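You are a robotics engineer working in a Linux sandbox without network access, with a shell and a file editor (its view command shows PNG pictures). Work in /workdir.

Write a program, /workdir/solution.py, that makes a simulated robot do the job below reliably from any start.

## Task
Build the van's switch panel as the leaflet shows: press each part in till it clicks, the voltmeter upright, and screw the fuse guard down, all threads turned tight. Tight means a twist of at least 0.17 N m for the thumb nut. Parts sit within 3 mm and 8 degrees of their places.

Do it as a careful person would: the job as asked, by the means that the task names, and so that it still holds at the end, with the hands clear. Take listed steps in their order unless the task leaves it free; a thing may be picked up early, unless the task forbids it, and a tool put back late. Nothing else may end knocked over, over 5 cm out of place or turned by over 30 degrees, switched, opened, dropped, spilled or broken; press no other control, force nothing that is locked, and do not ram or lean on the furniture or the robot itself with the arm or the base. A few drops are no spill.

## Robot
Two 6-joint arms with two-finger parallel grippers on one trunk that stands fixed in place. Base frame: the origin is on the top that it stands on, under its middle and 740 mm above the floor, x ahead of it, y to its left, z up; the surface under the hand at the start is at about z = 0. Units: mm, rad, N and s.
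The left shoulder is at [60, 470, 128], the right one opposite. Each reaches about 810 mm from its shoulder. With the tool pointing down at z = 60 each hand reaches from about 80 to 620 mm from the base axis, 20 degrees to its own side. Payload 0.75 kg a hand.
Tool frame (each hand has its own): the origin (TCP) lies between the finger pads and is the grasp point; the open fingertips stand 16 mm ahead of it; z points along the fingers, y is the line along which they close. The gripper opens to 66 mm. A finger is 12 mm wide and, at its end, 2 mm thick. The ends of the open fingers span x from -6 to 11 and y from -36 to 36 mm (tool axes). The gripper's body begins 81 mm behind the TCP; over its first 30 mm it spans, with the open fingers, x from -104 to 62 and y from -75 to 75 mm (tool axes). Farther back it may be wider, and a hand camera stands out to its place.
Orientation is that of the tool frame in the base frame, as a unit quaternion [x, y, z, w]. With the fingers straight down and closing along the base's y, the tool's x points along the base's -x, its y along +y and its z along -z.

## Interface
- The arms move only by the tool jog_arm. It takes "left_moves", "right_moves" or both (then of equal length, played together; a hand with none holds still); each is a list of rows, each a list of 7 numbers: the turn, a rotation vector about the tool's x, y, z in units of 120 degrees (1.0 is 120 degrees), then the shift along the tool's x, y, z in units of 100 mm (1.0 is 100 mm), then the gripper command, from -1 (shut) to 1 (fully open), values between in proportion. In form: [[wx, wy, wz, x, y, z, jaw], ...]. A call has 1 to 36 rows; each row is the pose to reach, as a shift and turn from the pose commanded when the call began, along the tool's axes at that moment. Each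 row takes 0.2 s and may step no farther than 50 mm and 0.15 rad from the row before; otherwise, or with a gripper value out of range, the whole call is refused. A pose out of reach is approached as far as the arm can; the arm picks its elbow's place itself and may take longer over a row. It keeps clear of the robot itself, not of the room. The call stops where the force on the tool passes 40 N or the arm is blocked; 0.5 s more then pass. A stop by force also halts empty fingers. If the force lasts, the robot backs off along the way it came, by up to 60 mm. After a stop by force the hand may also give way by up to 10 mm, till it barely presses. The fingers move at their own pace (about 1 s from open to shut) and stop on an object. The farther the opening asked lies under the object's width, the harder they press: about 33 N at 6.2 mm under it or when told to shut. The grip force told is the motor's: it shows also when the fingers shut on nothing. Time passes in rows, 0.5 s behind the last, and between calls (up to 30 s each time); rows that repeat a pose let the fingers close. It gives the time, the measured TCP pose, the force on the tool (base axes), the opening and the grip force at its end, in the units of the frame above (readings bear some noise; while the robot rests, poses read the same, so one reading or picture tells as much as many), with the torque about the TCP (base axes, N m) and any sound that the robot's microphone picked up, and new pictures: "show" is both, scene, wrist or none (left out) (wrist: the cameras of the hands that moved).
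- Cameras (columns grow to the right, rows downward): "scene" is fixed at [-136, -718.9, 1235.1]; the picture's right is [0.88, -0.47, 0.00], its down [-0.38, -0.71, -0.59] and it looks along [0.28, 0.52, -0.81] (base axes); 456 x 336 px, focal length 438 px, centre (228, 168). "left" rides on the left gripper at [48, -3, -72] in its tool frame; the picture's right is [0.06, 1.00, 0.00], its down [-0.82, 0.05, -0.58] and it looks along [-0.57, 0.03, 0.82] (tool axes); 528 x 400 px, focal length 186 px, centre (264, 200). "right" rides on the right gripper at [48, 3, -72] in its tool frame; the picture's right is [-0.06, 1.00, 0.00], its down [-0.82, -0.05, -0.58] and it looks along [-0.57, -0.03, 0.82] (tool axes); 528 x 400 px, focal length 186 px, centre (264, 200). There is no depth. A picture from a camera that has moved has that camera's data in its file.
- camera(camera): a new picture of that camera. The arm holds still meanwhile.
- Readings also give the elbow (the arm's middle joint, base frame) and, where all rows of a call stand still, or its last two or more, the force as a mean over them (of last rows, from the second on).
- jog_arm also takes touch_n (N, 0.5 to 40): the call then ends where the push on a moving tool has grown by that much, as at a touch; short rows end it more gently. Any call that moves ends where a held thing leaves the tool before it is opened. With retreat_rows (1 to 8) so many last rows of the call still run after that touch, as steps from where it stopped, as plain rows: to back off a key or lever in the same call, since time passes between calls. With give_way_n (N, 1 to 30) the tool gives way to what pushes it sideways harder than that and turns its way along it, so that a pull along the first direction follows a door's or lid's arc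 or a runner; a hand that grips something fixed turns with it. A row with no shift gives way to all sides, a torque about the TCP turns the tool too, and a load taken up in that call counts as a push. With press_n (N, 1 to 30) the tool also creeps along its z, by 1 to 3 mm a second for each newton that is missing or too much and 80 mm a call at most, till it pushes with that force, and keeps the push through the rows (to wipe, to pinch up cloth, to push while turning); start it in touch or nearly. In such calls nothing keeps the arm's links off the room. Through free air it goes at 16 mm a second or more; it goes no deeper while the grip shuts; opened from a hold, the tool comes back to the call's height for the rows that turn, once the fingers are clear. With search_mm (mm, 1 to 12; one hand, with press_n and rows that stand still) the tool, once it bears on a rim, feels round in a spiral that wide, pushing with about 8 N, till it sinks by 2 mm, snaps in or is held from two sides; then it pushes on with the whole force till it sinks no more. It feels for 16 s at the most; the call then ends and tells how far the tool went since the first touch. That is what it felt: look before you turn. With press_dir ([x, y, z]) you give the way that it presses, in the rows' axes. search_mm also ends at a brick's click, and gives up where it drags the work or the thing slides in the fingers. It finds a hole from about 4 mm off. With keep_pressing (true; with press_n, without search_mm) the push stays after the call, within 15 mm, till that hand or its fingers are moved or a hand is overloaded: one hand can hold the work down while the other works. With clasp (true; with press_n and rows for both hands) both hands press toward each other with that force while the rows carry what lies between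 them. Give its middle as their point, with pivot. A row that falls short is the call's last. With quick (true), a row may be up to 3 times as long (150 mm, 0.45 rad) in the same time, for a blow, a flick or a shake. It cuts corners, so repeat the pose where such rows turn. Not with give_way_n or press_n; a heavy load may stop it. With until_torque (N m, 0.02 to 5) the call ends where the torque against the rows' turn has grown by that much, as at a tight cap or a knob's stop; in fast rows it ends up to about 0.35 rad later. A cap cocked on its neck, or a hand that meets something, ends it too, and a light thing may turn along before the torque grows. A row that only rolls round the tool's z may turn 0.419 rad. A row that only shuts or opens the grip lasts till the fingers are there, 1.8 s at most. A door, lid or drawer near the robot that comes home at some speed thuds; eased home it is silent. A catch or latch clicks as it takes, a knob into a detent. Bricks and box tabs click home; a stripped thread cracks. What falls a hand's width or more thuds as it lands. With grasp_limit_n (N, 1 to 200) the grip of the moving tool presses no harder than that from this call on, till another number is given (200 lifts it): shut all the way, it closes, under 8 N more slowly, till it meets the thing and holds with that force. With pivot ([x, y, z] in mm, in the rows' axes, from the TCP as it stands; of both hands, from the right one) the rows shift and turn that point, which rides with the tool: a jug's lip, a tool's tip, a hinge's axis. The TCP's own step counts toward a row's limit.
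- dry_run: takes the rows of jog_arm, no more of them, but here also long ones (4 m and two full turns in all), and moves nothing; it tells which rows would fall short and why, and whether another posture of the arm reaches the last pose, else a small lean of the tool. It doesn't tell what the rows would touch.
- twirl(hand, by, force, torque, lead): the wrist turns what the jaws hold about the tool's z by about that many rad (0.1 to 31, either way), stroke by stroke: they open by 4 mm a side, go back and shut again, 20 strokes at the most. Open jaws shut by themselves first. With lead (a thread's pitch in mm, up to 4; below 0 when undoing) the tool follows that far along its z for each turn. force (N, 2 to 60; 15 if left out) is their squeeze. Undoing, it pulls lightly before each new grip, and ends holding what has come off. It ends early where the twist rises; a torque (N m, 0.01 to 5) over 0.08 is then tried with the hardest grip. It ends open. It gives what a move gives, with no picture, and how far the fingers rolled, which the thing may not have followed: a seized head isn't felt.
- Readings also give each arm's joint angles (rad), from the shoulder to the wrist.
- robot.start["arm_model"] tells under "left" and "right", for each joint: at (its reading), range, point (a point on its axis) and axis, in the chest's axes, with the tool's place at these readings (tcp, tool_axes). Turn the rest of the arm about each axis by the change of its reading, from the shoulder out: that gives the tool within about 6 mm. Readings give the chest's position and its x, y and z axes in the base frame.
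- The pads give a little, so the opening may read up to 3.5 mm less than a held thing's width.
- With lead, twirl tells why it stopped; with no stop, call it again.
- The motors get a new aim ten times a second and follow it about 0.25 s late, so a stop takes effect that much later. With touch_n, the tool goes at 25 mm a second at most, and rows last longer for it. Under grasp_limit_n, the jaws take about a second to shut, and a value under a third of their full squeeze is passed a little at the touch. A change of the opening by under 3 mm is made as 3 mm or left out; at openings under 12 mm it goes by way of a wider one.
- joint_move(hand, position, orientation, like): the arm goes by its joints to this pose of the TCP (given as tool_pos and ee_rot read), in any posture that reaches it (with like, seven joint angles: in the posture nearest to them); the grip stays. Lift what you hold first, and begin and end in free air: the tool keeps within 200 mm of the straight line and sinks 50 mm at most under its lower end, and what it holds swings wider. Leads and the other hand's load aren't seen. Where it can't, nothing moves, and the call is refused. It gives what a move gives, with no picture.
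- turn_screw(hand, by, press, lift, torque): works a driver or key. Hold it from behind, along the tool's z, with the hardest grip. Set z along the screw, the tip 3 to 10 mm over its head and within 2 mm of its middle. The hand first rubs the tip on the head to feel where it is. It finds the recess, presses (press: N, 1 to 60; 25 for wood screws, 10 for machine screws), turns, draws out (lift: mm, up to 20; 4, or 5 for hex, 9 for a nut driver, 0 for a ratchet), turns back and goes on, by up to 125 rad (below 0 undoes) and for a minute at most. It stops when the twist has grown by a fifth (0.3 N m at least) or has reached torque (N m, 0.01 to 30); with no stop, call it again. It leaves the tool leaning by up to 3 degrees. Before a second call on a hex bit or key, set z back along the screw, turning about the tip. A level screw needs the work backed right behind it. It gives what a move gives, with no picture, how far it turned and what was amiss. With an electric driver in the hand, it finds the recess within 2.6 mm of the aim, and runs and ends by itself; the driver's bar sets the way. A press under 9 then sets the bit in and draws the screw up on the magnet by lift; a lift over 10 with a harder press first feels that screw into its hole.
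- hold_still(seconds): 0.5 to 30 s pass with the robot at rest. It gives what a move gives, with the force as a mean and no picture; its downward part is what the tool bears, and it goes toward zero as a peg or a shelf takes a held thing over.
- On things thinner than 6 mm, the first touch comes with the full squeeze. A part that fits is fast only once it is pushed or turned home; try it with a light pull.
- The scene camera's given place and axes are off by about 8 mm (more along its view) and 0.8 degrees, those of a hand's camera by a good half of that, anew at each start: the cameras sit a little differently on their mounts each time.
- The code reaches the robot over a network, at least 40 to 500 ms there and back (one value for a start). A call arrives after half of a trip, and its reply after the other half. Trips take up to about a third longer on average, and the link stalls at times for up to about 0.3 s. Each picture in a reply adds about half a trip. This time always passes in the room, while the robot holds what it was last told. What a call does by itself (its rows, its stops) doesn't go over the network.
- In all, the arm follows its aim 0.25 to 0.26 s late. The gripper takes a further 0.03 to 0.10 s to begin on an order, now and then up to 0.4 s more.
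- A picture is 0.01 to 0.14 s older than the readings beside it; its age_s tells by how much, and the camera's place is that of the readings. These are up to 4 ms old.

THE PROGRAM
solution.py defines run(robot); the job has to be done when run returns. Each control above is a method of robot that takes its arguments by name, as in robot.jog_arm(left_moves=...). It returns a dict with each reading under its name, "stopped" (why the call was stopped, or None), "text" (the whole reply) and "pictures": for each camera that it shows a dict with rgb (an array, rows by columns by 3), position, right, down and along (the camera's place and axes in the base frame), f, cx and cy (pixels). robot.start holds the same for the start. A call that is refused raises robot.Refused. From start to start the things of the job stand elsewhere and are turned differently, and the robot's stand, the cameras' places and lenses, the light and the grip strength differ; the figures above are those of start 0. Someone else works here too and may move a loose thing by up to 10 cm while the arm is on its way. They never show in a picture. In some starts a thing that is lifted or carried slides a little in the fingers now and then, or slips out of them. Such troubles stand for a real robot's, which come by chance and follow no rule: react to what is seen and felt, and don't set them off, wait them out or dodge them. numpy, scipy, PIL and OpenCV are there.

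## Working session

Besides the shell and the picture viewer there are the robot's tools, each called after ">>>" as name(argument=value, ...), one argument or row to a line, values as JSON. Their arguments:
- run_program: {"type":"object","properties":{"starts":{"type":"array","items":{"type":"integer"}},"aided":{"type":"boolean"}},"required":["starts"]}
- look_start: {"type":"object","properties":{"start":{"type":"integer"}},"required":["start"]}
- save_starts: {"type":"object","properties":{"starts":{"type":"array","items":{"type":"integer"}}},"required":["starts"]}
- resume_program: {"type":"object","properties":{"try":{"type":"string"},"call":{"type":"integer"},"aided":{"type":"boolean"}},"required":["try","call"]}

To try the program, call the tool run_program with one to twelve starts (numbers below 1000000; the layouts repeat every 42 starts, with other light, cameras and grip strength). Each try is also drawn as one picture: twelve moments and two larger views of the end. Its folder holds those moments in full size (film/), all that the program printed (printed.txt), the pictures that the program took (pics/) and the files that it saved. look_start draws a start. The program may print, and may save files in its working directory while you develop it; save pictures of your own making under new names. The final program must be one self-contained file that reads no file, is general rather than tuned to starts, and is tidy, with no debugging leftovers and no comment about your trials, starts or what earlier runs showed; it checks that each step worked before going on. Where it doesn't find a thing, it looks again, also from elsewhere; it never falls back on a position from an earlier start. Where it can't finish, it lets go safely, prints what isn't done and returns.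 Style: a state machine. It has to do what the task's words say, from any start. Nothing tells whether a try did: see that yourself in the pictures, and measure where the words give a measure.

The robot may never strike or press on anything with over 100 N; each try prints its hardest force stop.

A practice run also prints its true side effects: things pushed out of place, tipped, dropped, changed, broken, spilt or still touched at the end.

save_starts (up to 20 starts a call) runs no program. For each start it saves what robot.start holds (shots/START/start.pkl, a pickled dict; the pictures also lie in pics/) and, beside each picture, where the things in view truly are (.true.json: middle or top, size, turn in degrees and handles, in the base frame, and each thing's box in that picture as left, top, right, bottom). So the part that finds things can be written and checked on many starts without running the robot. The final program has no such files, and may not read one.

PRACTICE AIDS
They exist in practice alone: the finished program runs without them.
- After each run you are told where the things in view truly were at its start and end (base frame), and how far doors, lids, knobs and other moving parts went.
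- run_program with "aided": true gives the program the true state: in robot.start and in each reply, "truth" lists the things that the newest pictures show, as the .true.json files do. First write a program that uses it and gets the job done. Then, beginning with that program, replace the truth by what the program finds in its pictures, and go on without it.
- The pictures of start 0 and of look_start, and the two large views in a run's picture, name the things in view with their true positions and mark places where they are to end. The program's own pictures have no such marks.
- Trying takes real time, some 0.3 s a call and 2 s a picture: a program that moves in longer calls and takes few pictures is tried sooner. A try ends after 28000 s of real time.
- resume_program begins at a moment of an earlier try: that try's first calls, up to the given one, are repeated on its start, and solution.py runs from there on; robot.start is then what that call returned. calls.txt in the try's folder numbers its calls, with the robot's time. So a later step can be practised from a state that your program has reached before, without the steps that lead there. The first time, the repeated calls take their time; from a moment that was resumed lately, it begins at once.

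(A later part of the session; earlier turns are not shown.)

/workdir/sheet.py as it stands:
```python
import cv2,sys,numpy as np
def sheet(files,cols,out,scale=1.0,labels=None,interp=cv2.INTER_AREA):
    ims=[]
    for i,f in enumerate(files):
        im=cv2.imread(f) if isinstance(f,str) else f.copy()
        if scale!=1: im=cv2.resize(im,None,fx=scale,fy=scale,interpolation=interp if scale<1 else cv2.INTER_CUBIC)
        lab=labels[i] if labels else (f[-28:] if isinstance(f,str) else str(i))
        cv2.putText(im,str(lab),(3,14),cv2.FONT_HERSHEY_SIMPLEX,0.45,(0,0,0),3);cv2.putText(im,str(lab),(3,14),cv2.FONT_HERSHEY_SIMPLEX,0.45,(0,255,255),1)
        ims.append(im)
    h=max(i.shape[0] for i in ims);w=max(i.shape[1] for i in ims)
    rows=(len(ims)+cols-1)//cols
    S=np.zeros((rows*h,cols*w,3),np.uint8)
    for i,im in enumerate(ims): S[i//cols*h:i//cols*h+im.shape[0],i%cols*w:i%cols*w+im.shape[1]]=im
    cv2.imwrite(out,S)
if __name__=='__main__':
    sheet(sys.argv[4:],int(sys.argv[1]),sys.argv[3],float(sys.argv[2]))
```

```bash
cd /workdir && cat src/h_plan.py; cat dev.py build.py exp/full.py
```

```text
# ----------------------------------------------------------------------------------------------
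# Choosing grasps
# ----------------------------------------------------------------------------------------------

APPROACH, LIFT, FINGER_ROOM = 32.0, 30.0, 10.0
REST_SPOTS = ([(-112, y) for y in range(-240, 241, 60)] + [(-195, y) for y in (-120, -40, 40, 120)]
              + [(x, y) for x in (-50, 40) for y in (-290, -225, 225, 290)])
REGRASP_EFFORT, STEEPEST_LEAN = 3.0, 57.0


@dataclass(eq=False)
class Grasp:
    """The tool's pose in a part's frame, the part's width between the fingers, and their room around it.

    Only a square grasp, with the pads flat on the part, is fit to take it to its seat.
    """
    tool: np.ndarray
    width: float
    room: float = FINGER_ROOM
    square: bool = True

    @property
    def tilt(self):
        return lean(-self.tool[:3, 2])


def grasp_at(frame, depth, width, middle=PAD_MIDDLE):
    """The grasp along a frame's x, from its z, with its origin so deep behind the fingertips."""
    return Grasp(frame @ turn_deg(2, 90) @ DOWN @ shift(-middle, 0, depth - FINGERTIP), width)


def grasps_of(part):
    """Grasps across the guard, and along the x of other parts, so that these can be tipped upright."""
    if part.kind == "guard":
        return [grasp_at(shift(-32, 0, 0) @ turn_deg(2, -90) @ turn_deg(0, tilt), 5, GUARD[1])
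                for tilt in (0, -12, 12, -24, 24)]
    grasps = []
    for tilt in np.arange(180, -180, -15 if part.round else -7.5):
        tilted = turn_deg(0, tilt)
        sine, cosine = tilted[2, 1:3]
        if part.kind == "rocker":
            grasps.append(grasp_at(shift(0, 0, 6.2) @ tilted, 7, 43.2))
        elif part.kind == "fuse":
            aside = np.sign(sine) * (1.9 - 5 * abs(cosine)) * (abs(sine) > 0.3)
            grasps.append(grasp_at(shift(0, aside, 4.4 - 2.4 * cosine) @ tilted, 0, 18.9))
        elif part.kind == "module" and abs(tilt) < 120:
            grasps.append(grasp_at(shift(0, 0, 11.5) @ tilted, 6, 35.6))
        elif part.kind == "module":
            grasps.append(grasp_at(shift(0, 0, -9) @ tilted, 5, 27.7))
        elif part.kind == "knob":
            grasps.append(grasp_at(tilted, 4, 24))
        else:
            grasps.append(grasp_at(shift(0, 0, 1.5) @ tilted, 5, 25, PAD_MIDDLE if tilt else 0))
    return grasps


def makeshift_grasps(part):
    """For a part in a tight spot: the usual grasps with less room, and pinches from above any way round."""
    less = shift(0, 0, 0 if part.kind == "fuse" else -2.5)
    grasps = [Grasp(grasp.tool @ less, grasp.width, FINGER_ROOM / 2) for grasp in grasps_of(part)]
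    depth = min(4, part.place[2, 3] - carry(part.place, part.hull)[:, 2].min() - 0.4)
    for yaw, aside, tilt in itertools.product(range(0, 360, 15), (0, -4, 4), (0, -20, 20)):
        frame = shift(*part.place[:3, 3]) @ turn_deg(2, yaw) @ shift(0, aside, 0)
        across = carry(inverse(frame) @ part.place, part.hull)[:, 0]
        frame = frame @ shift((across.min() + across.max()) / 2, 0, abs(tilt) / 12) @ turn_deg(0, tilt)
        if np.ptp(across) < FULL_OPENING - FINGER_ROOM:
            grasps.append(Grasp(grasp_at(inverse(part.place) @ frame, depth, 0).tool, np.ptp(across), 6, False))
    return grasps


def alike_turns(part, place):
    """The turns about its own axis, in degrees, that leave a part's shape as it is."""
    if not part.round:
        return 0, 180
    return np.degrees(np.arctan2(-place[2, 0], place[2, 1])) + np.arange(0, 360, 15)


def standing(part, turned, height):
    """A turned pose of a part, with its lowest point at some height."""
    return shift(0, 0, height - carry(turned, part.hull)[:, 2].min()) @ turned


def effort(arm, scene, tool, opening, gap, margin=4.0):
    """How awkward it is to have the open hand at a pose and to come and go; infinite if it cannot be."""
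    if lean(-tool[:3, 2]) > STEEPEST_LEAN:
        return np.inf
    postures = []
    for place in (tool, tool @ shift(0, 0, -APPROACH), shift(0, 0, LIFT) @ tool):
        postures.append(arm.posture(place))
        if postures[-1] is None or abs(postures[-1] - postures[0]).max() > 0.6:
            return np.inf
    fingers = scene.slack(moved(tool, finger_pair(opening)), 6)
    if fingers < gap or scene.slack(moved(tool, BODY_BALLS), 5) < margin or arm.slack(scene, postures[1], opening, 5, False) < margin:
        return np.inf
    q = postures[0]
    return ((lean(-tool[:3, 2]) / 45) ** 2 + max(0, 0.5 - arm.linkage.room(q)) * 3 + max(0, 0.7 - q[4]) * 2
            + max(0, -0.3 - q[2]) + max(0, gap + 2 - fingers) / 3)


def easiest(ways):
    """Of tuples that begin with an effort, the one with the least; None if none can be done."""
    return min((way for way in ways if np.isfinite(way[0])), key=lambda way: way[0], default=None)


class Planner:
    """Finds the ways to take one part to its seat: at once, or by putting it down in a better pose."""

    def __init__(self, arms, bench, part, held=False):
        self.arms, self.part = arms, part
        self.scene = bench.scene(part)
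        self.grasps = grasps_of(part)
        self.gap = -0.2 if part.kind == "fuse" else 0.8
        self.held = held
        self.steepest = {"nut": 4, "module": 22, "knob": 22}.get(part.kind, 62) + 3 * held
        self.seat_way, self.rest_way, self.outlook = map(cache, (self.seat_way, self.rest_way, self.outlook))

    def effort(self, arm, grasp, place):
        """The grasp that the hand has in fact is allowed closer to things than the planned ones."""
        gap, margin = (self.gap - 1.5, 0.5) if self.held and grasp not in self.grasps else (self.gap, 4.0)
        return effort(arm, self.scene, place @ grasp.tool, grasp.width + grasp.room, gap, margin)

    def seat_way(self, arm, grasp, dial):
        """(effort, pose) of the best way round in which to hold the part to its seat, or None."""
        part = self.part
        if not grasp.square or grasp.tilt > self.steepest:
            return None
        turns = alike_turns(part, part.seat) if dial is None else (-dial,)
        return easiest((1.5 * self.effort(arm, grasp, shift(0, 0, part.leeway) @ seat), seat)
                       for seat in (part.seat @ turn_deg(2, angle) for angle in turns))

    def outlook(self, spot, yaw, tilt):
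        """The effort that remains once the part rests in a pose; infinite if there is no room for it."""
        place = settled(self.part, shift(*spot, 30) @ turn_deg(2, yaw) @ turn_deg(0, tilt))
        balls = moved(shift(0, 0, 3) @ place, self.part.balls)
        if self.scene.slack(balls, 3) < 2.9 or np.ptp(floor_height(balls[:, :3] + (0, 0, 100))) > 0:
            return np.inf
        picks = self.picks(self.grasps, place, None)
        way = self.direct(picks) or easiest((8 + cost + grasp.tilt / 10 + abs(spot[1]) / 100,)
                                            for cost, _, grasp, _, _ in picks)
        return REGRASP_EFFORT + way[0] if way else np.inf

    def rests(self, arm, grasp, tilt):
        """The ways to let go of the part so that it comes to rest with some tilt: (effort, pose)."""
        part = self.part
        releases = [(0, 0), (0, 4)] if part.kind == "guard" else [(0, 0), (6, 0), (-6, 0), (12, 0), (-12, 0), (0, 4)]
        tipped = [(abs(askew) / 12 + drop / 2, standing(part, turn_deg(0, tilt + askew), drop)) for askew, drop in releases]
        for spot, yaw in itertools.product(REST_SPOTS, range(0, 360, 30)):
            stand = shift(*spot, floor_height(np.r_[spot, 100])) @ turn_deg(2, yaw)
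            for cost, place in tipped:
                cost += self.effort(arm, grasp, stand @ place)
                if np.isfinite(cost):
                    alike_yaw = 0 if part.round and tilt == 0 else (yaw + 180 * (tilt < 0)) % (360 if tilt else 180)
                    yield cost + self.outlook(spot, alike_yaw, abs(tilt)), stand @ place
                    break

    def rest_way(self, arm, grasp):
        """(effort, pose) of the best place in which to let go of the part for another grasp, or None."""
        upright = None if self.part.kind == "fuse" else easiest(self.rests(arm, grasp, 0))
        if upright or self.part.kind == "guard":
            return upright
        return easiest(way for tilt in (90, -90) for way in self.rests(arm, grasp, tilt))

    def makeshift_rest(self, arm, grasp):
        """(effort, pose) of a place in which to set the part down however it hangs in the fingers, or None."""
        ways = []
        for spot, yaw, tilt in itertools.product(REST_SPOTS, range(0, 360, 45), (0, -25, 25)):
            hanging = turn_deg(2, yaw) @ turn_deg(1, tilt) @ DOWN @ inverse(grasp.tool)
            hanging[:3, 3] = (*spot, 0)
            place = standing(self.part, hanging, floor_height(np.r_[spot, 100]) + 3)
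            if self.scene.slack(moved(shift(0, 0, 12) @ place, self.part.balls), 15) > 14:
                ways.append((self.effort(arm, grasp, place) + 20, place))
        return easiest(ways)

    def picks(self, grasps, place, dial):
        """Each way to pick the part up from a pose: (effort, arm, grasp, alike pose, dial)."""
        picks = []
        for grasp in grasps:
            for angle in alike_turns(self.part, place) if grasp.square else (0,):
                alike = place @ turn_deg(2, angle)
                tool = alike @ grasp.tool
                if lean(-tool[:3, 2]) <= STEEPEST_LEAN and abs(tool[2, 1]) < (0.3 if self.part.round else 0.8):
                    picks += [(self.effort(arm, grasp, alike) + 3 * abs(tool[2, 1]), arm, grasp, alike,
                               None if dial is None else dial - angle) for arm in self.arms]
        return [pick for pick in picks if np.isfinite(pick[0])]

    def direct(self, picks):
        """The best of some picks after which the part can go straight to its seat, or None."""
        return easiest((cost + way[0], arm, grasp, alike, dial) for cost, arm, grasp, alike, dial in picks
                       if (way := self.seat_way(arm, grasp, dial)))

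    @staticmethod
    def varied(picks):
        """The easiest picks that differ in the arm, the tilt or the side that the camera is on."""
        kinds = {}
        for pick in sorted(picks, key=lambda pick: pick[0]):
            _, arm, grasp, _, _ = pick
            kinds.setdefault((arm, round(grasp.tilt / 15 + 0.1), grasp.tool[2, 0] > 0), pick)
        return kinds.values()

    def fresh(self, picks):
        """Picks made dearer for each like one that was tried on the part, and dropped after three."""
        for cost, arm, grasp, alike, dial in picks:
            steps = [difference(tool, alike @ grasp.tool) for tool in self.part.picks]
            tries = sum(length(step[:3]) < 0.3 and length(step[3:]) < 20 for step in steps)
            if tries < 3:
                yield cost + 1.5 * tries ** 2, arm, grasp, alike, dial

    def pick(self):
        """The pick to begin with, or None."""
        part = self.part
        for grasps in (self.grasps, makeshift_grasps(part)):
            picks = list(self.fresh(self.picks(grasps, part.place, part.dial)))
            best = self.direct(picks)
            bound = REGRASP_EFFORT + (3 if part.kind == "fuse" else 0.5)
            for cost, arm, grasp, alike, dial in self.varied(picks):
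                if (best is None or cost + bound < best[0]) and (way := self.rest_way(arm, grasp)):
                    best = easiest([(cost + way[0], arm, grasp, alike, dial)] + [best] * bool(best))
            if best:
                return best
        return None


"""development hooks: logging of views, truth"""
import pickle,numpy as np,cv2,os,time,glob
np.set_printoptions(linewidth=200,suppress=True,precision=2)
VIEWS=[]; STATE={'truth':{},'tag':'','n':0}
class Rec:
    def __init__(s,r): s.r=r; s.start=r.start; s.Refused=r.Refused; s.note(r.start); STATE['start']={k:v for k,v in r.start.items()}; os.makedirs('v',exist_ok=True)
    def note(s,rep):
        if rep.get('truth'): STATE['truth']=rep['truth']
    def __getattr__(s,n):
        f=getattr(s.r,n)
        def g(**k):
            rep=f(**k); s.note(rep); STATE['n']+=1; STATE['t']=rep.get('t',STATE.get('t')); return rep
        return g
def hook(G):
    V=G['View']; init=V.__init__
    def new(self,picture,arm):
        init(self,picture,arm); self.id=len(VIEWS)
        cv2.imwrite(f'v/{self.id:03d}.png',np.asarray(picture['rgb'])[...,::-1],[cv2.IMWRITE_PNG_COMPRESSION,1])
        VIEWS.append(dict(id=self.id,arm=arm.name,joints=self.joints,opening=self.opening,f=self.focal,tool=self.tool,camera=self.camera,tag=STATE['tag'],truth=STATE['truth'],call=STATE['n'],cal=(arm.offsets.copy(),arm.mount_error.copy(),arm.base.copy(),arm.given_mount)))
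    V.__init__=new
def tag(t): STATE['tag']=t
def save(**k): pickle.dump(dict(views=VIEWS,**k),open('dev.pkl','wb'))
def load(run):
    run=sorted(glob.glob(f"/workdir/runs/{run}*"))[0]; d=pickle.load(open(run+'/dev.pkl','rb')); d['dir']=run; return d
def arm_of(name,cal):
    import core
    class R: start=pickle.load(open('/workdir/shots/0/start.pkl','rb'))
    a=core.Arm(R,name,[]); a.offsets,a.mount_error,a.base,a.given_mount=cal; return a
def view(d,i,cal=None):
    import core
    v=d['views'][i]; a=arm_of(v['arm'],cal or v['cal']); a.joints=v['joints']; a.opening=v['opening']
    V=core.View(dict(rgb=cv2.imread(f"{d['dir']}/v/{i:03d}.png")[...,::-1],f=v['f'],cx=264.,cy=200.),a); V.id=i; V.truth=v['truth']; V.tag=v['tag']; return V
def log(*a): print(*a,file=open('log.txt','a'))

def mark(name,arms,bench,**extra):
    st=dict(arms={a.name:{k:v for k,v in vars(a).items() if k not in('robot','linkage','reply','sightings')} for a in arms},parts=[{k:v for k,v in vars(p).items() if k in('place','done','dial','seat')} for p in bench.parts],foot=bench.foot,start=STATE['start'],extra=extra,truth=STATE['truth'])
    pickle.dump(st,open(f'mark_{name}.pkl','wb')); log('MARK',name,'call',STATE['n'])
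def restore(G,robot,path):
    st=pickle.load(open(glob.glob('/workdir/runs/'+path)[0],'rb')); STATE['start']=st['start']; STATE['truth']=st['truth']
    class R: start=st['start']
    arms=[]
    for n,v in st['arms'].items():
        a=G['Arm'](R,n); vars(a).update(v); a.robot=robot; a.take_readings(robot.start); arms.append(a)
    b=G['Bench'](st['foot']); b.foot=st['foot']
    for p,v in zip(b.parts,st['parts']): vars(p).update(v)
    return arms,b,st['extra']

# ---- job-level hooks
import io,sys
G={}
_hook=hook
def hook(g): G.update(g); G['_g']=g; _hook(g)
class _P(pickle.Pickler):
    def persistent_id(s,o):
        if isinstance(o,Rec): return 'robot'
        if isinstance(o,type) and G['_g'].get(o.__name__) is o and o.__module__ not in('collections','builtins') and not o.__module__.startswith('scipy'): return 'class '+o.__name__
    def reducer_override(s,o):
        c=type(o)
        if G['_g'].get(c.__name__) is c and c.__module__!='collections' and not c.__module__.startswith('scipy'):
            v=dict(vars(o))
            if c.__name__=='Arm': v.pop('reply',None); v['sightings']=[]
            if c.__name__=='Part': v={k:x for k,x in v.items() if k not in('hull','undersides','balls')}
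            return _new,(c,),v
        return NotImplemented
def _new(c): return object.__new__(c)
def state(job,st):
    n=st.__name__; STATE['tag']=(job.part.name if job.part else '')+' '+n
    log(f"== {n} [{job.part.name if job.part else ''}] call {STATE['n']} t {STATE.get('t')} cpu {time.process_time():.0f} view {len(VIEWS)}")
    os.makedirs('m',exist_ok=True)
    if not os.path.exists(f"m/{STATE['n']}.pkl"):
        with open(f"m/{STATE['n']}.pkl",'wb') as f: _P(f).dump(dict(job=job,state=n,truth=STATE['truth']))
    if STATE.get('stop') and STATE['stop'](job,n): raise SystemExit
def unpickle(path,robot,g):
    class U(pickle.Unpickler):
        def persistent_load(s,p): return robot if p=='robot' else g.get(p[6:],g['Job'])
    return U(open(glob.glob(path)[0],'rb')).load()
def resume(robot,run,call):
    g=G['_g']; d=unpickle(f'/workdir/runs/{run}*/m/{call}.pkl',robot,g); job=d['job']; STATE['n']=call; STATE['truth']=d['truth']
    for a in job.arms: a.take_readings(robot.start)
    fresh=g['Bench'](np.mean([a.base for a in job.arms],axis=0)); job.bench.fixed=fresh.fixed
    for p,f in zip(job.bench.parts,fresh.parts):
        for k,v in vars(f).items():
            if k not in('place','dial','done','decoys') or k not in vars(p): setattr(p,k,v)
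    return job,getattr(job,d['state'])
NAMES={'rocker':'rocker module','fuse':'blade fuse','nut':'thumb nut','knob':'dimmer knob','guard':'fuse guard','voltmeter':'voltmeter','charger':'charging module','outlet':'outlet module'}
def truth(part,place):
    T=STATE['truth']
    if not T: return ''
    for t in T:
        if t['name'] in('switch console','switch kit board'): STATE['O']=np.array([340,t['centre'][1],0])
    if 'O' not in STATE: return ''
    T=[t for t in T if t['name']==NAMES.get(part.kind,NAMES.get(part.name))]
    if not T: return ''
    t=min(T,key=lambda t:np.linalg.norm(t['centre']-STATE['O']-place[:3,3])); return f"truth {t['centre']-STATE['O']} yaw {t['yaw']} tilt {t['tilt']}"
def draw(part,P,look,size=150):
    from crop import crop
    import copy
    g=G['_g'] if G else vars(__import__('core')); carry=g['carry']
    V=copy.copy(look.view); V.rgb=look.rgb.clip(0,255); im,f=crop(V,P[:3,3],1.3*np.linalg.norm(part.half[1:] if part.round else part.half),size*(2 if part.kind=='guard' else 1)); im=(255*(im/255.)**.7).astype(np.uint8)
    eye=(g['inverse'](P)@V.camera)[:3,3]; pts=np.vstack([s.edges(eye,1.5 if part.kind!='guard' else 3)[0] for s in part.solids]); pts=pts[(1-g['first_hit'](part.solids,eye,pts-eye)[1])*np.linalg.norm(eye)<.5]
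    for p in f(V.project(carry(P,pts))): cv2.circle(im,tuple(np.round(p*16).astype(int).clip(-1e6,1e6).astype(int)),7,(0,255,0) if 'red' in part.name or 'orange' in part.name else (0,0,255),-1,cv2.LINE_AA,4)
    return im
def fit(kind,part,place,looks,quality,*more):
    looks=looks if isinstance(looks,list) else [looks]; os.makedirs('f',exist_ok=True)
    for L in looks:
        try: cv2.imwrite(f'f/{L.view.id:03d}_{kind}_{quality:.2f}.png',draw(part,place,L))
        except Exception as e: pass
    log(kind,f'v{looks[0].view.id if looks else None} q {quality:.2f}',place[:3,3].round(1),*more,truth(part,place))
def parts(bench): log('lost:',[p.name for p in bench.lost()])
def reply(arm,*more):
    r=arm.reply; log('reply',r['stopped'],{k:v for k,v in r.items() if not k.startswith(('left_','right_','chest','stopped')) and k not in('text','t','truth','pictures')},arm.force,arm.opening,*more)
def short(arm):
    for k,v in arm.reply.items():
        if 'out of reach' in k: log('SHORT',k[:20],v,arm.joints-arm.aim)
import glob,sys,re
raw=''.join(open(f).read() for f in sorted(glob.glob('/workdir/src/*.py'))).rstrip()+'\n'
clean=re.sub(r'(?m)^ *#dev .*\n','',raw); devsrc=re.sub(r'(?m)^( *)#dev ',r'\1',raw)
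open('/workdir/core.py','w').write(clean)
if len(sys.argv)>1 and sys.argv[1]=='final': open('/workdir/solution.py','w').write(clean)
elif len(sys.argv)>1:
    open('/workdir/solution.py','w').write(devsrc+'\n\nimport sys\nsys.path.insert(0,"/workdir")\nimport dev\nlog=dev.log\ndev.hook(globals())\n'+open('/workdir/exp/'+sys.argv[1]+'.py').read())
def run(robot):
    robot=dev.Rec(robot); job=Job(robot)
    try: job.run(job.calibrate)
    finally: dev.save()
```

```bash
cd /workdir && cat src/j_job.py
```

```text
# ----------------------------------------------------------------------------------------------
# The job
# ----------------------------------------------------------------------------------------------

HOVER = 6.0
SETBACKS_PER_PART, MOVES_PER_PART = 14, 14
DIAL_TOLERANCE = 4.0
STROKES, NUT_OPENING = 22, 35.0
# Twists as the wrist reads them, its own friction included: a nut has seated, it is tight, it is amply so.
SNUG, TIGHT, AMPLY_TIGHT = 0.14, 0.23, 0.3


class Job:
    """The state machine: each state is a method that does one step and gives the next state."""

    def __init__(self, robot):
        self.robot = robot
        self.sounds = []
        self.arms = [Arm(robot, name, self.sounds) for name in ("left", "right")]
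        self.bench = None
        self.part = None
        self.grasp = None
        self.goal = None
        self.insertions = self.fastenings = 0
        self.setbacks, self.moves, self.surveys = Counter(), Counter(), Counter()

    def run(self, state):
        while state is not None:
            #dev dev.state(self, state)
            try:
                state = state()
            except (Setback, self.robot.Refused) as trouble:
                print(f"{self.part.name if self.part else 'getting ready'}: {trouble}")
                #dev log('SETBACK', trouble)
                self.setbacks[self.part] += 1
                state = self.recover if self.setbacks[self.part] < SETBACKS_PER_PART + 6 else self.report

    # -- helpers

    def hopeless(self):
        return self.setbacks[self.part] >= SETBACKS_PER_PART or self.moves[self.part] >= MOVES_PER_PART

    def park(self, arm):
        if np.abs(arm.joints - arm.parked()).max() > 0.1:
            arm.travel(self.bench.scene(), arm.parked())

    def use(self, arm):
        """Makes an arm the working one, with the other out of its way."""
        if arm is not self.arm:
            self.park(self.arm)
        self.arm = arm

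    def handiest(self, tools, opening):
        """Of some tool poses, the one that an arm takes with least effort; that arm becomes the working one."""
        scene = self.bench.scene(self.part)
        way = easiest((effort(arm, scene, tool, opening, 0) + length(difference(arm.tool, tool)[:3]) / 4 + (arm is not self.arm), arm, tool)
                      for arm in self.arms for tool in tools)
        if way is None:
            raise Setback("no hand reaches it in its seat")
        self.use(way[1])
        return way[2]

    def look(self):
        return Look(self.arm.look(), self.bench.scene(self.part), glare=True)

    def move_to(self, tool):
        q = self.arm.posture(tool)
        if q is None:
            raise Setback(f"the {self.arm.name} arm does not reach there")
        self.arm.travel(self.bench.scene(), q)

    def hold(self, grasp):
        """Notes how the part is held, or with None that the hand is empty."""
        self.grasp = grasp
        self.arm.load = np.zeros((0, 4)) if grasp is None else moved(inverse(grasp.tool), self.part.balls)

    def held_place(self):
        return self.arm.tool @ inverse(self.grasp.tool)

    def at_goal(self, height, angle=0.0):
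        """The tool pose that holds the part at a height above its goal, screwed on by an angle."""
        return shift(0, 0, height) @ self.goal @ turn(2, -angle) @ self.grasp.tool

    def holding(self):
        return self.grasp is not None and self.arm.opening > 3

    def check_grip(self, look):
        """Sees how the part now lies in the hand; tells whether that is much as it was."""
        part, expected = self.part, self.held_place()
        if not self.holding():
            raise Setback("it has left the fingers")
        place, quality = fit_in_hand(part, expected, look)
        #dev dev.fit('hand', part, place, look, quality, difference(expected, place), self.arm.opening)
        square = self.grasp.square and abs(self.arm.opening - self.grasp.width) < 2.5
        place = place if quality > FAINT_FIT else expected
        self.hold(replace(self.grasp, tool=inverse(place) @ look.view.tool, square=square))
        if part.name == "voltmeter":
            dial = read_dial(part, place, [look])
            part.dial = part.dial if dial is None else dial
            #dev log('dial', dial)
        change = difference(expected, place)
        return length(change[:3]) < 0.1 and length(change[3:]) < 4

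    def let_go(self):
        """Opens the fingers without a jolt and draws them back."""
        arm = self.arm
        arm.relax()
        self.part.place = self.held_place()
        arm.set_jaw(max(arm.opening, self.grasp.width) + self.grasp.room)
        self.hold(None)
        arm.withdraw(-APPROACH * arm.tool[:3, 2])

    # -- getting ready

    def calibrate(self):
        for arm in self.arms:
            arm.reset_aim(arm.parked())
        for arm in self.arms:
            self.arm = arm
            calibrate_on_console(arm)
            arm.follow(arm.swing(arm.joints, arm.parked()))
            #dev log(arm.name, len(arm.sightings), np.degrees(arm.offsets), np.degrees(arm.mount_error[:3]), arm.mount_error[3:], arm.base)
        self.bench = Bench(np.mean([arm.base for arm in self.arms], axis=0))
        return self.survey

    def survey(self):
        """Looks over the bench: all of it at first, later until the part in turn is found."""
        bench, part, looks = self.bench, self.part, []
        for arm in sorted(self.arms, key=lambda arm: arm is not self.arm):
            self.use(arm)
            arm.set_jaw(FULL_OPENING)
            postures = survey_postures(arm, self.surveys[part])
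            looks += bench.looks([arm.travel(bench.scene(), q, look=True) for q in postures])
            if part is not None:
                bench.review(looks)
                bench.discover(looks, GOOD_FIT if self.surveys[part] == 0 else FAINT_FIT)
                if part.place is not None:
                    break
        if part is None:
            bench.discover(looks, GOOD_FIT)
        #dev dev.parts(bench)
        self.surveys[part] += 1
        return self.choose

    def choose(self):
        """Takes the next part in the leaflet's order."""
        self.part = part = next((part for part in self.bench.parts if not part.done), None)
        if part is None or self.hopeless():
            return self.finish
        if part.place is None:
            return self.survey if self.surveys[part] < 8 else self.finish
        return self.locate

    def locate(self):
        """Looks at the part from close by, and at what lies around it."""
        bench, part, spot = self.bench, self.part, self.part.place[:3, 3]
        for arm in sorted(self.arms, key=lambda arm: -arm.side * spot[1] - 60 * (arm is self.arm)):
            postures = close_postures(arm, bench.scene(part), part)
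            if len(postures) > 1:
                break
        self.use(arm)
        arm.set_jaw(FULL_OPENING)
        looks = bench.looks([arm.travel(bench.scene(), q, look=True) for q in postures])
        bench.review(looks, part)
        bench.confirm(part, looks)
        if part.place is None:
            bench.discover(looks, GOOD_FIT)
            raise Setback("it is not where it was seen")
        looks = bench.amid_others(part, looks)
        part.place, _ = fit_at_rest(part, part.place, looks)
        if part.name == "voltmeter":
            part.dial = read_dial(part, part.place, looks)
            #dev log('dial', part.dial)
        sunk = (part.place - part.seat)[2, 3] < min(3, part.leeway)
        return self.fasten() if self.ready_to_fasten() and (self.fastenings < 2 or sunk) else self.pick

    # -- handling a part

    def pick(self):
        part = self.part
        way = Planner(self.arms, self.bench, part).pick()
        if way is None:
            raise Setback("there is no way to grip it")
        _, arm, grasp, part.place, part.dial = way
        #dev log('plan', round(way[0], 1), arm.name, 'tilt', round(grasp.tilt), 'lean', round(lean(-(part.place @ grasp.tool)[:3, 2])), grasp.square, grasp.room)
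        self.use(arm)
        arm.set_jaw(grasp.width + grasp.room)
        self.move_to(part.place @ grasp.tool @ shift(0, 0, -APPROACH))
        look = self.look()
        place, quality = fit_at_rest(part, part.place, [look])
        #dev dev.fit('pre', part, place, look, quality, place[:3, 3] - part.place[:3, 3])
        if quality < GOOD_FIT - 0.03 * self.setbacks[part]:
            raise Setback("it does not lie as it did")
        part.place, tool = place, place @ grasp.tool
        part.picks.append(tool)
        arm.glide(tool @ shift(0, 0, -APPROACH + 6))
        arm.settle(tool @ shift(0, 0, -APPROACH + 6))
        arm.glide(tool, 6)
        if arm.miss(tool) < 5:
            arm.settle(tool, 1.2, 2)
        #dev log('at grasp', round(arm.miss(tool), 1), (arm.tool - tool)[:3, 3], arm.force)
        if arm.miss(tool) > 3:
            raise Setback("the fingers met something on their way")
        arm.set_jaw(0)
        #dev log('closed', arm.opening, grasp.width, (arm.tool - tool)[:3, 3])
        if not 0.66 * grasp.width < arm.opening < grasp.width + 3:
            raise Setback("the fingers did not close on it")
        self.hold(replace(grasp, tool=grasp.tool @ nudge(difference(tool, arm.tool) * (0, 1, 0, 1, 0, 1))))
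        part.place = None
        self.moves[part] += 1
        self.insertions = self.fastenings = 0
        self.sounds.clear()
        arm.glide(shift(0, 0, LIFT) @ tool, 6)
        return self.decide

    def decide(self):
        """With the part in the hand: to its seat, or down again for a better grasp."""
        part, arm = self.part, self.arm
        self.check_grip(self.look())
        planner = Planner(self.arms, self.bench, part, held=True)
        to_seat = None
        if (part.name != "voltmeter" or part.dial is not None) and self.insertions < 3 and not self.hopeless():
            to_seat = planner.seat_way(arm, self.grasp, part.dial)
        way = to_seat if to_seat and to_seat[0] < 5 else easiest(filter(None, [to_seat, planner.rest_way(arm, self.grasp)]))
        way = way or planner.makeshift_rest(arm, self.grasp)
        #dev log('decide', way and round(way[0], 1), way and way[1][:3, 3], way and lean(-(way[1] @ self.grasp.tool)[:3, 2]))
        if way is None:
            raise Setback("there is no place for it")
        self.goal = way[1]
        return self.insert if way is to_seat else self.put_down

    def put_down(self):
        part, arm = self.part, self.arm
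        self.move_to(self.at_goal(20))
        if not self.check_grip(self.look()) and not self.hopeless():
            raise Setback("it has shifted in the fingers")
        arm.glide(self.at_goal(0.3), 4)
        #dev log('put', (arm.tool - self.at_goal(0))[:3, 3], arm.force)
        self.let_go()
        part.place = settled(part, part.toppled(part.place))
        return self.choose

    def insert(self):
        """Holds the part over its seat, looks at both, and brings it in."""
        part, arm = self.part, self.arm
        self.insertions += 1
        if part.kind == "nut":
            self.goal = self.goal @ turn(2, arm.spare_roll(self.at_goal(part.leeway)))
        self.move_to(self.at_goal(part.entry + HOVER + 8))
        arm.glide(self.at_goal(part.entry + HOVER), 4)
        look = self.look()
        if not self.check_grip(look) or not self.grasp.square:
            raise Setback("it has shifted in the fingers")
        seat = part.seat @ turn_deg(2, -part.dial) if part.name == "voltmeter" else self.goal
        error = console_error(look.including(part.bodies(self.held_place())), seat[:3, 3])
        #dev log('console', error)
        self.goal = shift(*error) @ seat
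        if part.kind == "nut":
            return self.screw
        if part.kind == "fuse":
            self.land()
        elif self.feel_in() > part.halfway:
            raise Setback("it did not find its way in")
        if part.name == "voltmeter":
            self.set_upright()
        self.let_go()
        return self.inspect

    def lower(self, heights):
        """Lowers the part in line with its seat until it bears; gives the height at which it stays."""
        self.arm.glide(self.at_goal(self.part.entry + 3), 4)
        self.arm.settle(self.at_goal(self.part.entry + 3))
        return self.arm.lower(self.at_goal(0), heights)

    def land(self):
        """Sets a fuse on its clips or a nut on its thread, in steps so small that it is not forced askew."""
        return self.lower(self.part.leeway - np.arange(-1, 5.1, 1.2))

    def feel_in(self):
        """Lowers a part that fits loosely at first, and feels for its way in if it bears too early."""
        part = self.part
        height = self.lower([part.entry - 2.5, *np.arange(part.entry - 5, part.leeway, -4), part.leeway])
        for _ in range(3 if part.kind == "guard" else 1):
            if height > part.halfway:
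                self.arm.feel_in(4, 10)
                #dev dev.reply(self.arm, difference(self.goal, self.held_place()))
                self.check_grip(self.look())
                height = (self.held_place() - self.goal)[2, 3]
        return height

    def set_upright(self):
        """Turns the voltmeter in its hole until its scale is upright."""
        for _ in range(3):
            self.check_grip(self.look())
            askew = self.part.askew(self.held_place())
            #dev log('askew', askew)
            if abs(askew) < DIAL_TOLERANCE / 2:
                break
            self.arm.glide(self.held_place() @ turn_deg(2, -askew) @ self.grasp.tool)

    def inspect(self):
        """Looks at a part that was left standing in its seat."""
        part, look = self.part, self.look()
        place, quality = fit_at_seat(part, [look])
        #dev dev.fit('seat', part, place, look, quality, difference(part.seat, place))
        if quality < GOOD_FIT:
            return self.locate
        part.place = place
        if part.name == "voltmeter":
            part.dial = read_dial(part, place, [look])
            #dev log('dial', part.dial)
        return self.fasten() if self.ready_to_fasten() else self.locate

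    def ready_to_fasten(self):
        part = self.part
        if part.name == "voltmeter" and (part.dial is None or abs(part.askew(part.place)) > DIAL_TOLERANCE):
            return False
        return part.started

    def fasten(self):
        return {"guard": self.done, "nut": self.tighten}.get(self.part.kind, self.press)

    def press(self):
        """Pushes the part home with the closed fingertips, ever harder until it clicks."""
        part = self.part
        self.fastenings += 1
        top = shift(0, 0, part.half[2])
        home = self.handiest([part.seat @ turn_deg(2, angle) @ grasp_at(top, 0, 0).tool
                              for angle in alike_turns(part, part.seat)], 0)
        arm, aside = self.arm, (part.place @ top - part.seat @ top)[:2, 3]
        height = max((part.place - part.seat)[2, 3], part.leeway) + 3
        arm.open_to(0)
        self.move_to(shift(*aside, height + 14) @ home)
        arm.set_jaw(0)
        arm.glide(shift(*aside, height) @ home, 5)
        arm.settle(shift(*aside, height) @ home)
        force = 0.0
        while force < 45 and arm.force[2] < 30 + 4 * min(self.fastenings, 2) and height > -2:
            arm.push([shift(*aside, max(height - 2, 0)) @ home] * 2, arm.tips, (max(force - 2, 0), force))
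            drift, sunk, height = (arm.tool - home)[:2, 3], height - (arm.tool - home)[2, 3], (arm.tool - home)[2, 3]
            #dev log('push', force, (arm.tool - home)[:3, 3], aside, arm.force, arm.sounds)
            if "snap" in self.sounds and height < 1.5 and sunk < 0.5 or length(drift) > 6:
                break
            aside = np.clip(aside - 0.7 * (drift - np.clip(drift, -1, 1)), -5, 5)
            if sunk < 1:
                force += 4 if arm.force[2] < 24 else 2
        arm.relax()
        arm.withdraw((0, 0, APPROACH))
        if abs(height) > 2 or "snap" not in self.sounds and self.fastenings < 2:
            raise Setback("it did not click home")
        return self.done

    def screw(self):
        """Sets the nut on its stud, gives it most of a turn, and tries whether the thread holds it."""
        arm, height = self.arm, self.land()
        arm.push([self.at_goal(height - 0.5 - angle / (2 * np.pi), angle) for angle in np.linspace(0, STROKE, 45)],
                 self.goal[:3, 3], 3)
        #dev log('turned', (self.held_place() - self.goal)[:3, 3], arm.force, arm.twist)
        height = (self.held_place() - self.goal)[2, 3]
        if arm.comes_free():
            raise Setback("the thread has not taken it")
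        self.let_go()
        self.part.place = shift(0, 0, height) @ self.goal
        return self.tighten

    def regrip(self, tool):
        """Lets go of the nut, rolls the hand back and takes the nut anew."""
        arm = self.arm
        arm.relax()
        arm.set_jaw(NUT_OPENING)
        arm.roll(-arm.spare_roll(arm.tool))
        arm.glide(tool, 6)
        arm.settle(tool)
        arm.set_jaw(0)
        if abs(arm.opening - 2 * self.part.half[0]) > 4:
            raise Setback("the fingers did not close on it")

    def tighten(self):
        """Runs the nut down its stud stroke by stroke, and twists it tight once it has seated."""
        part = self.part
        self.fastenings += 1
        spot = shift(*part.place[:2, 3], part.seat[2, 3] + FINGERTIP - 1)
        tool = self.handiest([spot @ turn_deg(2, yaw) @ DOWN for yaw in range(0, 360, 45)], NUT_OPENING)
        arm, tool = self.arm, tool @ turn(2, -self.arm.spare_roll(tool))
        arm.set_jaw(NUT_OPENING)
        self.move_to(shift(0, 0, APPROACH) @ tool)
        twist, wanted = 0.0, AMPLY_TIGHT
        for _ in range(STROKES):
            self.regrip(tool)
            if twist < SNUG:
                arm.roll(STROKE, 0.2, until_torque=0.12)
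                twist = SNUG if arm.reply["stopped"] else arm.twist
                #dev log('stroke', arm.reply['stopped'], round(arm.twist, 2), round(arm.joints[5], 2), (arm.tool - tool)[:3, 3], arm.force, arm.sounds)
            elif (twist := arm.wrench(wanted)) >= wanted:
                arm.set_jaw(NUT_OPENING)
                arm.withdraw((0, 0, APPROACH))
                #dev dev.fit('tight', part, part.seat, self.look(), twist)
                return self.done
            elif twist > SNUG:
                wanted = max(wanted - 0.02, TIGHT)
        raise Setback("it has not come tight")

    def done(self):
        self.part.done, self.part.place = True, self.part.seat
        self.fastenings = 0
        self.sounds.clear()
        return self.choose

    # -- trouble and the end

    def recover(self):
        """Gets the hand clear, with the part if it still holds it and its seat does not."""
        part, arm = self.part, self.arm
        if self.bench is None:
            return self.calibrate if self.setbacks[None] < 3 else self.report
        arm.relax()
        arm.pause(1.5)
        if self.grasp is not None:
            held = replace(part, place=self.held_place())
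            if not self.holding():
                part.place, part.tumbled = held.place if held.started else settled(part, held.place), True
                self.hold(None)
            elif held.started and not arm.comes_free():
                self.let_go()
        if not self.holding() and arm.jaw == -1 and arm.opening > 3:
            arm.set_jaw(arm.opening + FINGER_ROOM)
        if arm.lowest(arm.joints) < FACE + 30:
            arm.withdraw((0, 0, LIFT) if self.holding() else -APPROACH * arm.tool[:3, 2])
        else:
            arm.reset_aim()
        return self.decide if self.holding() else self.choose

    def finish(self):
        for arm in self.arms:
            self.park(arm)
        return self.report

    def report(self):
        left = [part.name for part in (self.bench.parts if self.bench else kit()) if not part.done]
        print("Not done: " + ", ".join(left) if left else "The panel is built.")


def run(robot):
    job = Job(robot)
    job.run(job.calibrate)
```

```bash
cd /workdir && cp -r src src_v5 && cat lg.sh fs.py && for r in runs/027*; do echo $r $(grep '^==' $r/log.txt | tail -1) $(grep -c SETBACK $r/log.txt); done; grep -h "AIM UNKNOWN\|SHORT" runs/027*/log.txt | cut -c1-150 | sort | uniq -c | sort -rn | head -8; grep -h "wrench" runs/027*/log.txt | cut -c1-150
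```

```text
#!/bin/bash
# lg.sh run from to : compact log
sed -n "${2:-1},${3:-9999}p" $(ls -d runs/$1* | head -1)/log.txt | sed -E "s/stopped in row [0-9]+ \((left|right) hand\): //; s/; the commanded pose is now the measured one/ CM/; s/\"(left|right) joints allow a turn about the tool's z of\": \[[^]]*\],? ?//; s/the (left|right) tool went since the first touch/went/; s/ cpu [0-9]+ view [0-9]+//; s/([0-9]\.[0-9]{2})[0-9]+/\1/g; s/  */ /g; s/\[ /[/g; s/ \]/]/g" | grep -v "^== \(choose\|decide\|inspect\|recover\)" | cut -c1-${4:-200}
import cv2,glob,sys,os
from sheet import sheet
r=sorted(glob.glob('runs/'+sys.argv[1]+'*'))[0]; f=sorted(glob.glob(r+'/f/*.png'))
if len(sys.argv)>2: ids=eval(sys.argv[2]); f=[x for x in f if int(os.path.basename(x)[:3]) in ids]
sheet([cv2.resize(cv2.imread(x),(150,150),interpolation=cv2.INTER_AREA) for x in f],10,'view/a.png',1,[os.path.basename(x)[:-4] for x in f])
runs/027_start0 == locate [voltmeter] call 258 t 669.3 cpu 75 view 75 0
runs/027_start10 == report [red fuse] call 1024 t 2761.9 cpu 185 view 345 8
runs/027_start17 == locate [voltmeter] call 237 t 653.3 cpu 56 view 70 0
runs/027_start19 == report [orange fuse] call 756 t 2063.9 cpu 147 view 294 2
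runs/027_start26 == report [] call 1296 t 3217.0 cpu 239 view 319 8
runs/027_start3 == report [] call 1281 t 3146.7 cpu 327 view 254 8
runs/027_start33 == report [red fuse] call 822 t 2182.1 cpu 146 view 307 3
runs/027_start38 == report [brown fuse] call 1212 t 3228.4 cpu 288 view 401 26
runs/027_start4 == report [blue fuse] call 873 t 1977.6 cpu 152 view 209 17
runs/027_start40 == locate [voltmeter] call 456 t 1508.2 cpu 156 view 180 5
runs/027_start7 == report [red fuse] call 949 t 2537.6 cpu 178 view 258 15
runs/027_start8 == report [orange fuse] call 928 t 3071.9 cpu 202 view 389 11
      2 SHORT left hand out of rea row 5 (row 5: the arm would meet the robot's body; short by 3.0 mm and 0.105 rad) [-0.02  0.02 -0.1  -0.01  0.09 -0.88]
      1 SHORT left hand out of rea row 5 (row 5: the arm would meet the robot's body; short by 5.0 mm and 0.122 rad) [-0.03  0.02 -0.1  -0.01  0.09 -0.91]
      1 SHORT left hand out of rea row 5 (row 5: the arm would meet the robot's body; short by 4.0 mm and 0.122 rad) [-0.02  0.02 -0.11 -0.01  0.09 -0.9 ]
      1 SHORT left hand out of rea row 5 (row 5: the arm would meet the robot's body; short by 4.0 mm and 0.122 rad) [-0.02  0.02 -0.1  -0.02  0.09 -0.9 ]
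      1 SHORT left hand out of rea row 5 (row 5: the arm would meet the robot's body; short by 4.0 mm and 0.105 rad) [-0.02  0.03 -0.11 -0.01  0.09 -0.88]
      1 SHORT left hand out of rea row 5 (row 5: the arm would meet the robot's body; short by 4.0 mm and 0.105 rad) [-0.02  0.02 -0.1  -0.01  0.09 -0.88]
      1 SHORT left hand out of rea row 5 (row 5: the arm would meet the robot's body; short by 3.0 mm and 0.087 rad) [-0.02  0.02 -0.1  -0.02  0.09 -0.87]
      1 SHORT left hand out of rea row 5 (row 5: the arm would meet the robot's body; short by 3.0 mm and 0.087 rad) [-0.02  0.02 -0.1  -0.01  0.1  -0.87]
wrench [0.2  0.2  0.1  0.1  0.07 0.18 0.3  0.39] [ 1.  -2.2  3.5] 23.3
wrench [ 0.25  0.21  0.14  0.04  0.14  0.19  0.2   0.27  0.26  0.26 -0.01 -0.02] [-0.5 -1.   0.8] 22.6
wrench [0.28 0.33] [3.  1.5 1.4] 23.6
wrench [0.19 0.15 0.09 0.03 0.17 0.22 0.26 0.3  0.24 0.27 0.18 0.12] [ 0.6 -2.6  0.5] 23.4
wrench [0.18 0.17 0.07 0.1  0.13 0.15 0.22 0.38] [-1.2 -1.8  2.8] 23.4
wrench [0.14 0.12 0.04 0.16 0.19 0.33 0.34] [ 1.5  3.1 -0.3] 23.4
```

```bash
cd /workdir && grep -h SETBACK runs/027*/log.txt | cut -c1-110 | sort | uniq -c | sort -rn; python3 fs.py 027_start3/ "range(82,102)" 2>&1 | tail -3; ls runs | tail -14
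```

```text
     36 SETBACK it is not where it was seen
     14 SETBACK there is no way to grip it
     12 SETBACK it does not lie as it did
     10 SETBACK the left arm fell short of its aim
     10 SETBACK it has shifted in the fingers
      8 SETBACK it did not click home
      3 SETBACK the left arm was stopped: stopped in row 10 (left hand): the force on the tool passed its limit at 48 
      2 SETBACK the left arm was stopped: stopped in row 10 (left hand): the force on the tool passed its limit at 49 
      2 SETBACK the left arm was stopped: stopped in row 10 (left hand): the force on the tool passed its limit at 47 
      1 SETBACK the right arm was stopped: stopped in row 7 (right hand): the held thing left the tool; the commanded 
      1 SETBACK the left arm was stopped: stopped in row 36 (left hand): the force on the tool passed its limit at 48 
      1 SETBACK the left arm was stopped: stopped in row 3 (left hand): the held thing left the tool; the commanded po
      1 SETBACK the left arm was stopped: stopped in row 2 (left hand): the force on the tool passed its limit at 42 N
      1 SETBACK the left arm was stopped: stopped in row 2 (left hand): the force on the tool passed its limit at 41 N
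      1 SETBACK the fingers met something on their way
  File "/workdir/sheet.py", line 10, in sheet
    h=max(i.shape[0] for i in ims);w=max(i.shape[1] for i in ims)
ValueError: max() iterable argument is empty
025_start1
026_start2
027_start0
027_start10
027_start17
027_start19
027_start26
027_start3
027_start33
027_start38
027_start4
027_start40
027_start7
027_start8
```

```bash
cd /workdir && sed -i "s|r=sorted(glob.glob('runs/'+sys.argv\[1\]+'\*'))\[0\]|r=sorted(glob.glob('runs/'+sys.argv[1]+'*'),key=len)[0]|" fs.py && python3 fs.py 027_start3 "range(70,112)" && grep -n "voltmeter" runs/027_start3/log.txt | head -2 && awk '/== locate \[voltmeter/{f=1} /\[charger/{f=0} f' runs/027_start3/log.txt | grep -v "^== \(choose\|decide\|inspect\|recover\)\|^push\|^lower" | sed -E 's/ cpu [0-9]+//; s/  */ /g' | cut -c1-170 | head -70
```

```text
11:found voltmeter 0.47 [-175.99 -151.05   16.43] 86
176:== locate [voltmeter] call 285 t 776.4 cpu 92 view 82
== locate [voltmeter] call 285 t 776.4 view 82
close v82 q 0.46 [-178.5 -149.4 16.9] [-2.47 1.68 0.51] 81 truth [-177. -151. 16.] yaw -85.0 tilt 81
dial None
== pick [voltmeter] call 289 t 797.4 view 85
plan 4.6 right tilt 45 lean 36 True 10.0
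pre v85 q 0.13 [-178.9 -148.1 16.4] [-0.29 1.28 0. ] truth [-177. -151. 16.] yaw -85.0 tilt 81
SETBACK it does not lie as it did
== locate [voltmeter] call 297 t 834.1 view 86
close v86 q 0.48 [-178.4 -149.6 16.7] [ 0.17 -0.18 0.26] 80 truth [-177. -151. 16.] yaw -85.0 tilt 81
dial None
== pick [voltmeter] call 301 t 853.4 view 89
plan 4.6 right tilt 45 lean 36 True 10.0
pre v89 q 0.13 [-178.6 -148.4 16.4] [-0.17 1.17 0. ] truth [-177. -151. 16.] yaw -85.0 tilt 81
SETBACK it does not lie as it did
== locate [voltmeter] call 309 t 889.8 view 90
close v90 q 0.45 [-178.5 -149.5 16.7] [-0.11 0.04 0.3 ] 81 truth [-177. -151. 16.] yaw -85.0 tilt 81
dial None
== pick [voltmeter] call 313 t 908.9 view 93
plan 4.6 right tilt 45 lean 36 True 10.0
pre v93 q 0.20 [-178.4 -148.4 16.4] [ 0.16 1.09 -0. ] truth [-177. -151. 16.] yaw -85.0 tilt 81
SETBACK it does not lie as it did
== locate [voltmeter] call 321 t 946.0 view 94
close v94 q 0.47 [-178.3 -149.5 16.8] [0.27 0.02 0.43] 81 truth [-177. -151. 16.] yaw -85.0 tilt 81
dial None
== pick [voltmeter] call 325 t 965.1 view 97
plan 4.6 right tilt 45 lean 36 True 10.0
pre v97 q 0.18 [-178.6 -148.3 16.4] [-0.16 1.18 0. ] truth [-177. -151. 16.] yaw -85.0 tilt 81
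SETBACK it does not lie as it did
== locate [voltmeter] call 333 t 1001.8 view 98
close v98 q 0.48 [-178.5 -149.5 16.9] [-0.03 -0.03 0.5 ] 81 truth [-177. -151. 16.] yaw -85.0 tilt 81
dial None
== pick [voltmeter] call 337 t 1020.7 view 101
plan 4.6 right tilt 45 lean 36 True 10.0
pre v101 q 0.17 [-178.3 -148.2 16.4] [ 0.21 1.27 -0. ] truth [-177. -151. 16.] yaw -85.0 tilt 81
SETBACK it does not lie as it did
== locate [voltmeter] call 345 t 1057.7 view 102
close v102 q 0.47 [-178.6 -149.6 16.7] [-0.08 -0.1 0.3 ] 81 truth [-177. -151. 16.] yaw -85.0 tilt 81
dial None
== pick [voltmeter] call 349 t 1076.6 view 105
plan 4.6 right tilt 45 lean 36 True 10.0
pre v105 q 0.17 [-178.6 -148.1 16.4] [-0. 1.43 0. ] truth [-177. -151. 16.] yaw -85.0 tilt 81
at grasp 0.3 [-0.16 -0.07 -0.03] [-1. 0.3 1.1]
closed 34.2 35.6 [ 0.37 0.21 -0.42]
hand v106 q 0.51 [-180.6 -147.5 46.3] [-0. 0. 0. -0.07 0.26 -0.08] 34.2 truth [-179. -150. 46.] yaw -85.0 tilt 81
dial scores 0.168 0.6
dial 123.0
decide 4.0 [-112. -180. 26.] 44.884391087774226
== put_down [voltmeter] call 359 t 1114.9 view 107
hand v107 q 0.59 [-110.8 -181.4 43.1] [-0.08 0. 0. 0.09 -1.59 -2.95] 34.2 truth [-111. -181. 45.] yaw 64.0 tilt 1
dial scores 0.179 0.58
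dial 123.0
put [-0.3 -0.92 0.46] [ 0. 2.2 -0.2]
== locate [voltmeter] call 367 t 1137.4 view 108
close v108 q 0.58 [-113.6 -179.2 26.5] [-1.19 2.08 0.46] 1 truth [-113. -180. 26.] yaw 63.0 tilt 0
dial scores 0.398 0.59
dial 122.0
== pick [voltmeter] call 372 t 1161.7 view 111
plan 0.0 right tilt 0 lean 0 True 10.0
pre v111 q 0.61 [-113.3 -179.1 26. ] [ 0.16 0.03 -0. ] truth [-113. -180. 26.] yaw 63.0 tilt 0
at grasp 1.2 [-0.55 -0.84 -0.58] [ 0.8 1.3 -1.1]
closed 34.5 35.6 [-1.21 -0.66 -0.69]
hand v112 q 0.59 [-112.7 -179.1 55.1] [-0. 0. -0. 0.08 -0.02 -0. ] 34.5 truth [-112. -180. 55.] yaw 63.0 tilt 0
dial scores 0.135 0.62
dial 180.0
decide 0.0 [ 33.9 -78. 46.5] 0.06574839638274244
== insert [voltmeter] call 382 t 1178.5 view 113
hand v113 q 0.54 [ 34.7 -77.6 76.2] [-0. -0. 0. -0.17 -0.05 -0.04] 34.5 truth [ 35. -77. 77.] yaw -90.0 tilt 0
dial scores 0.163 0.56
dial 180.0
console [ 0.24 -0.16 -0.16]
```

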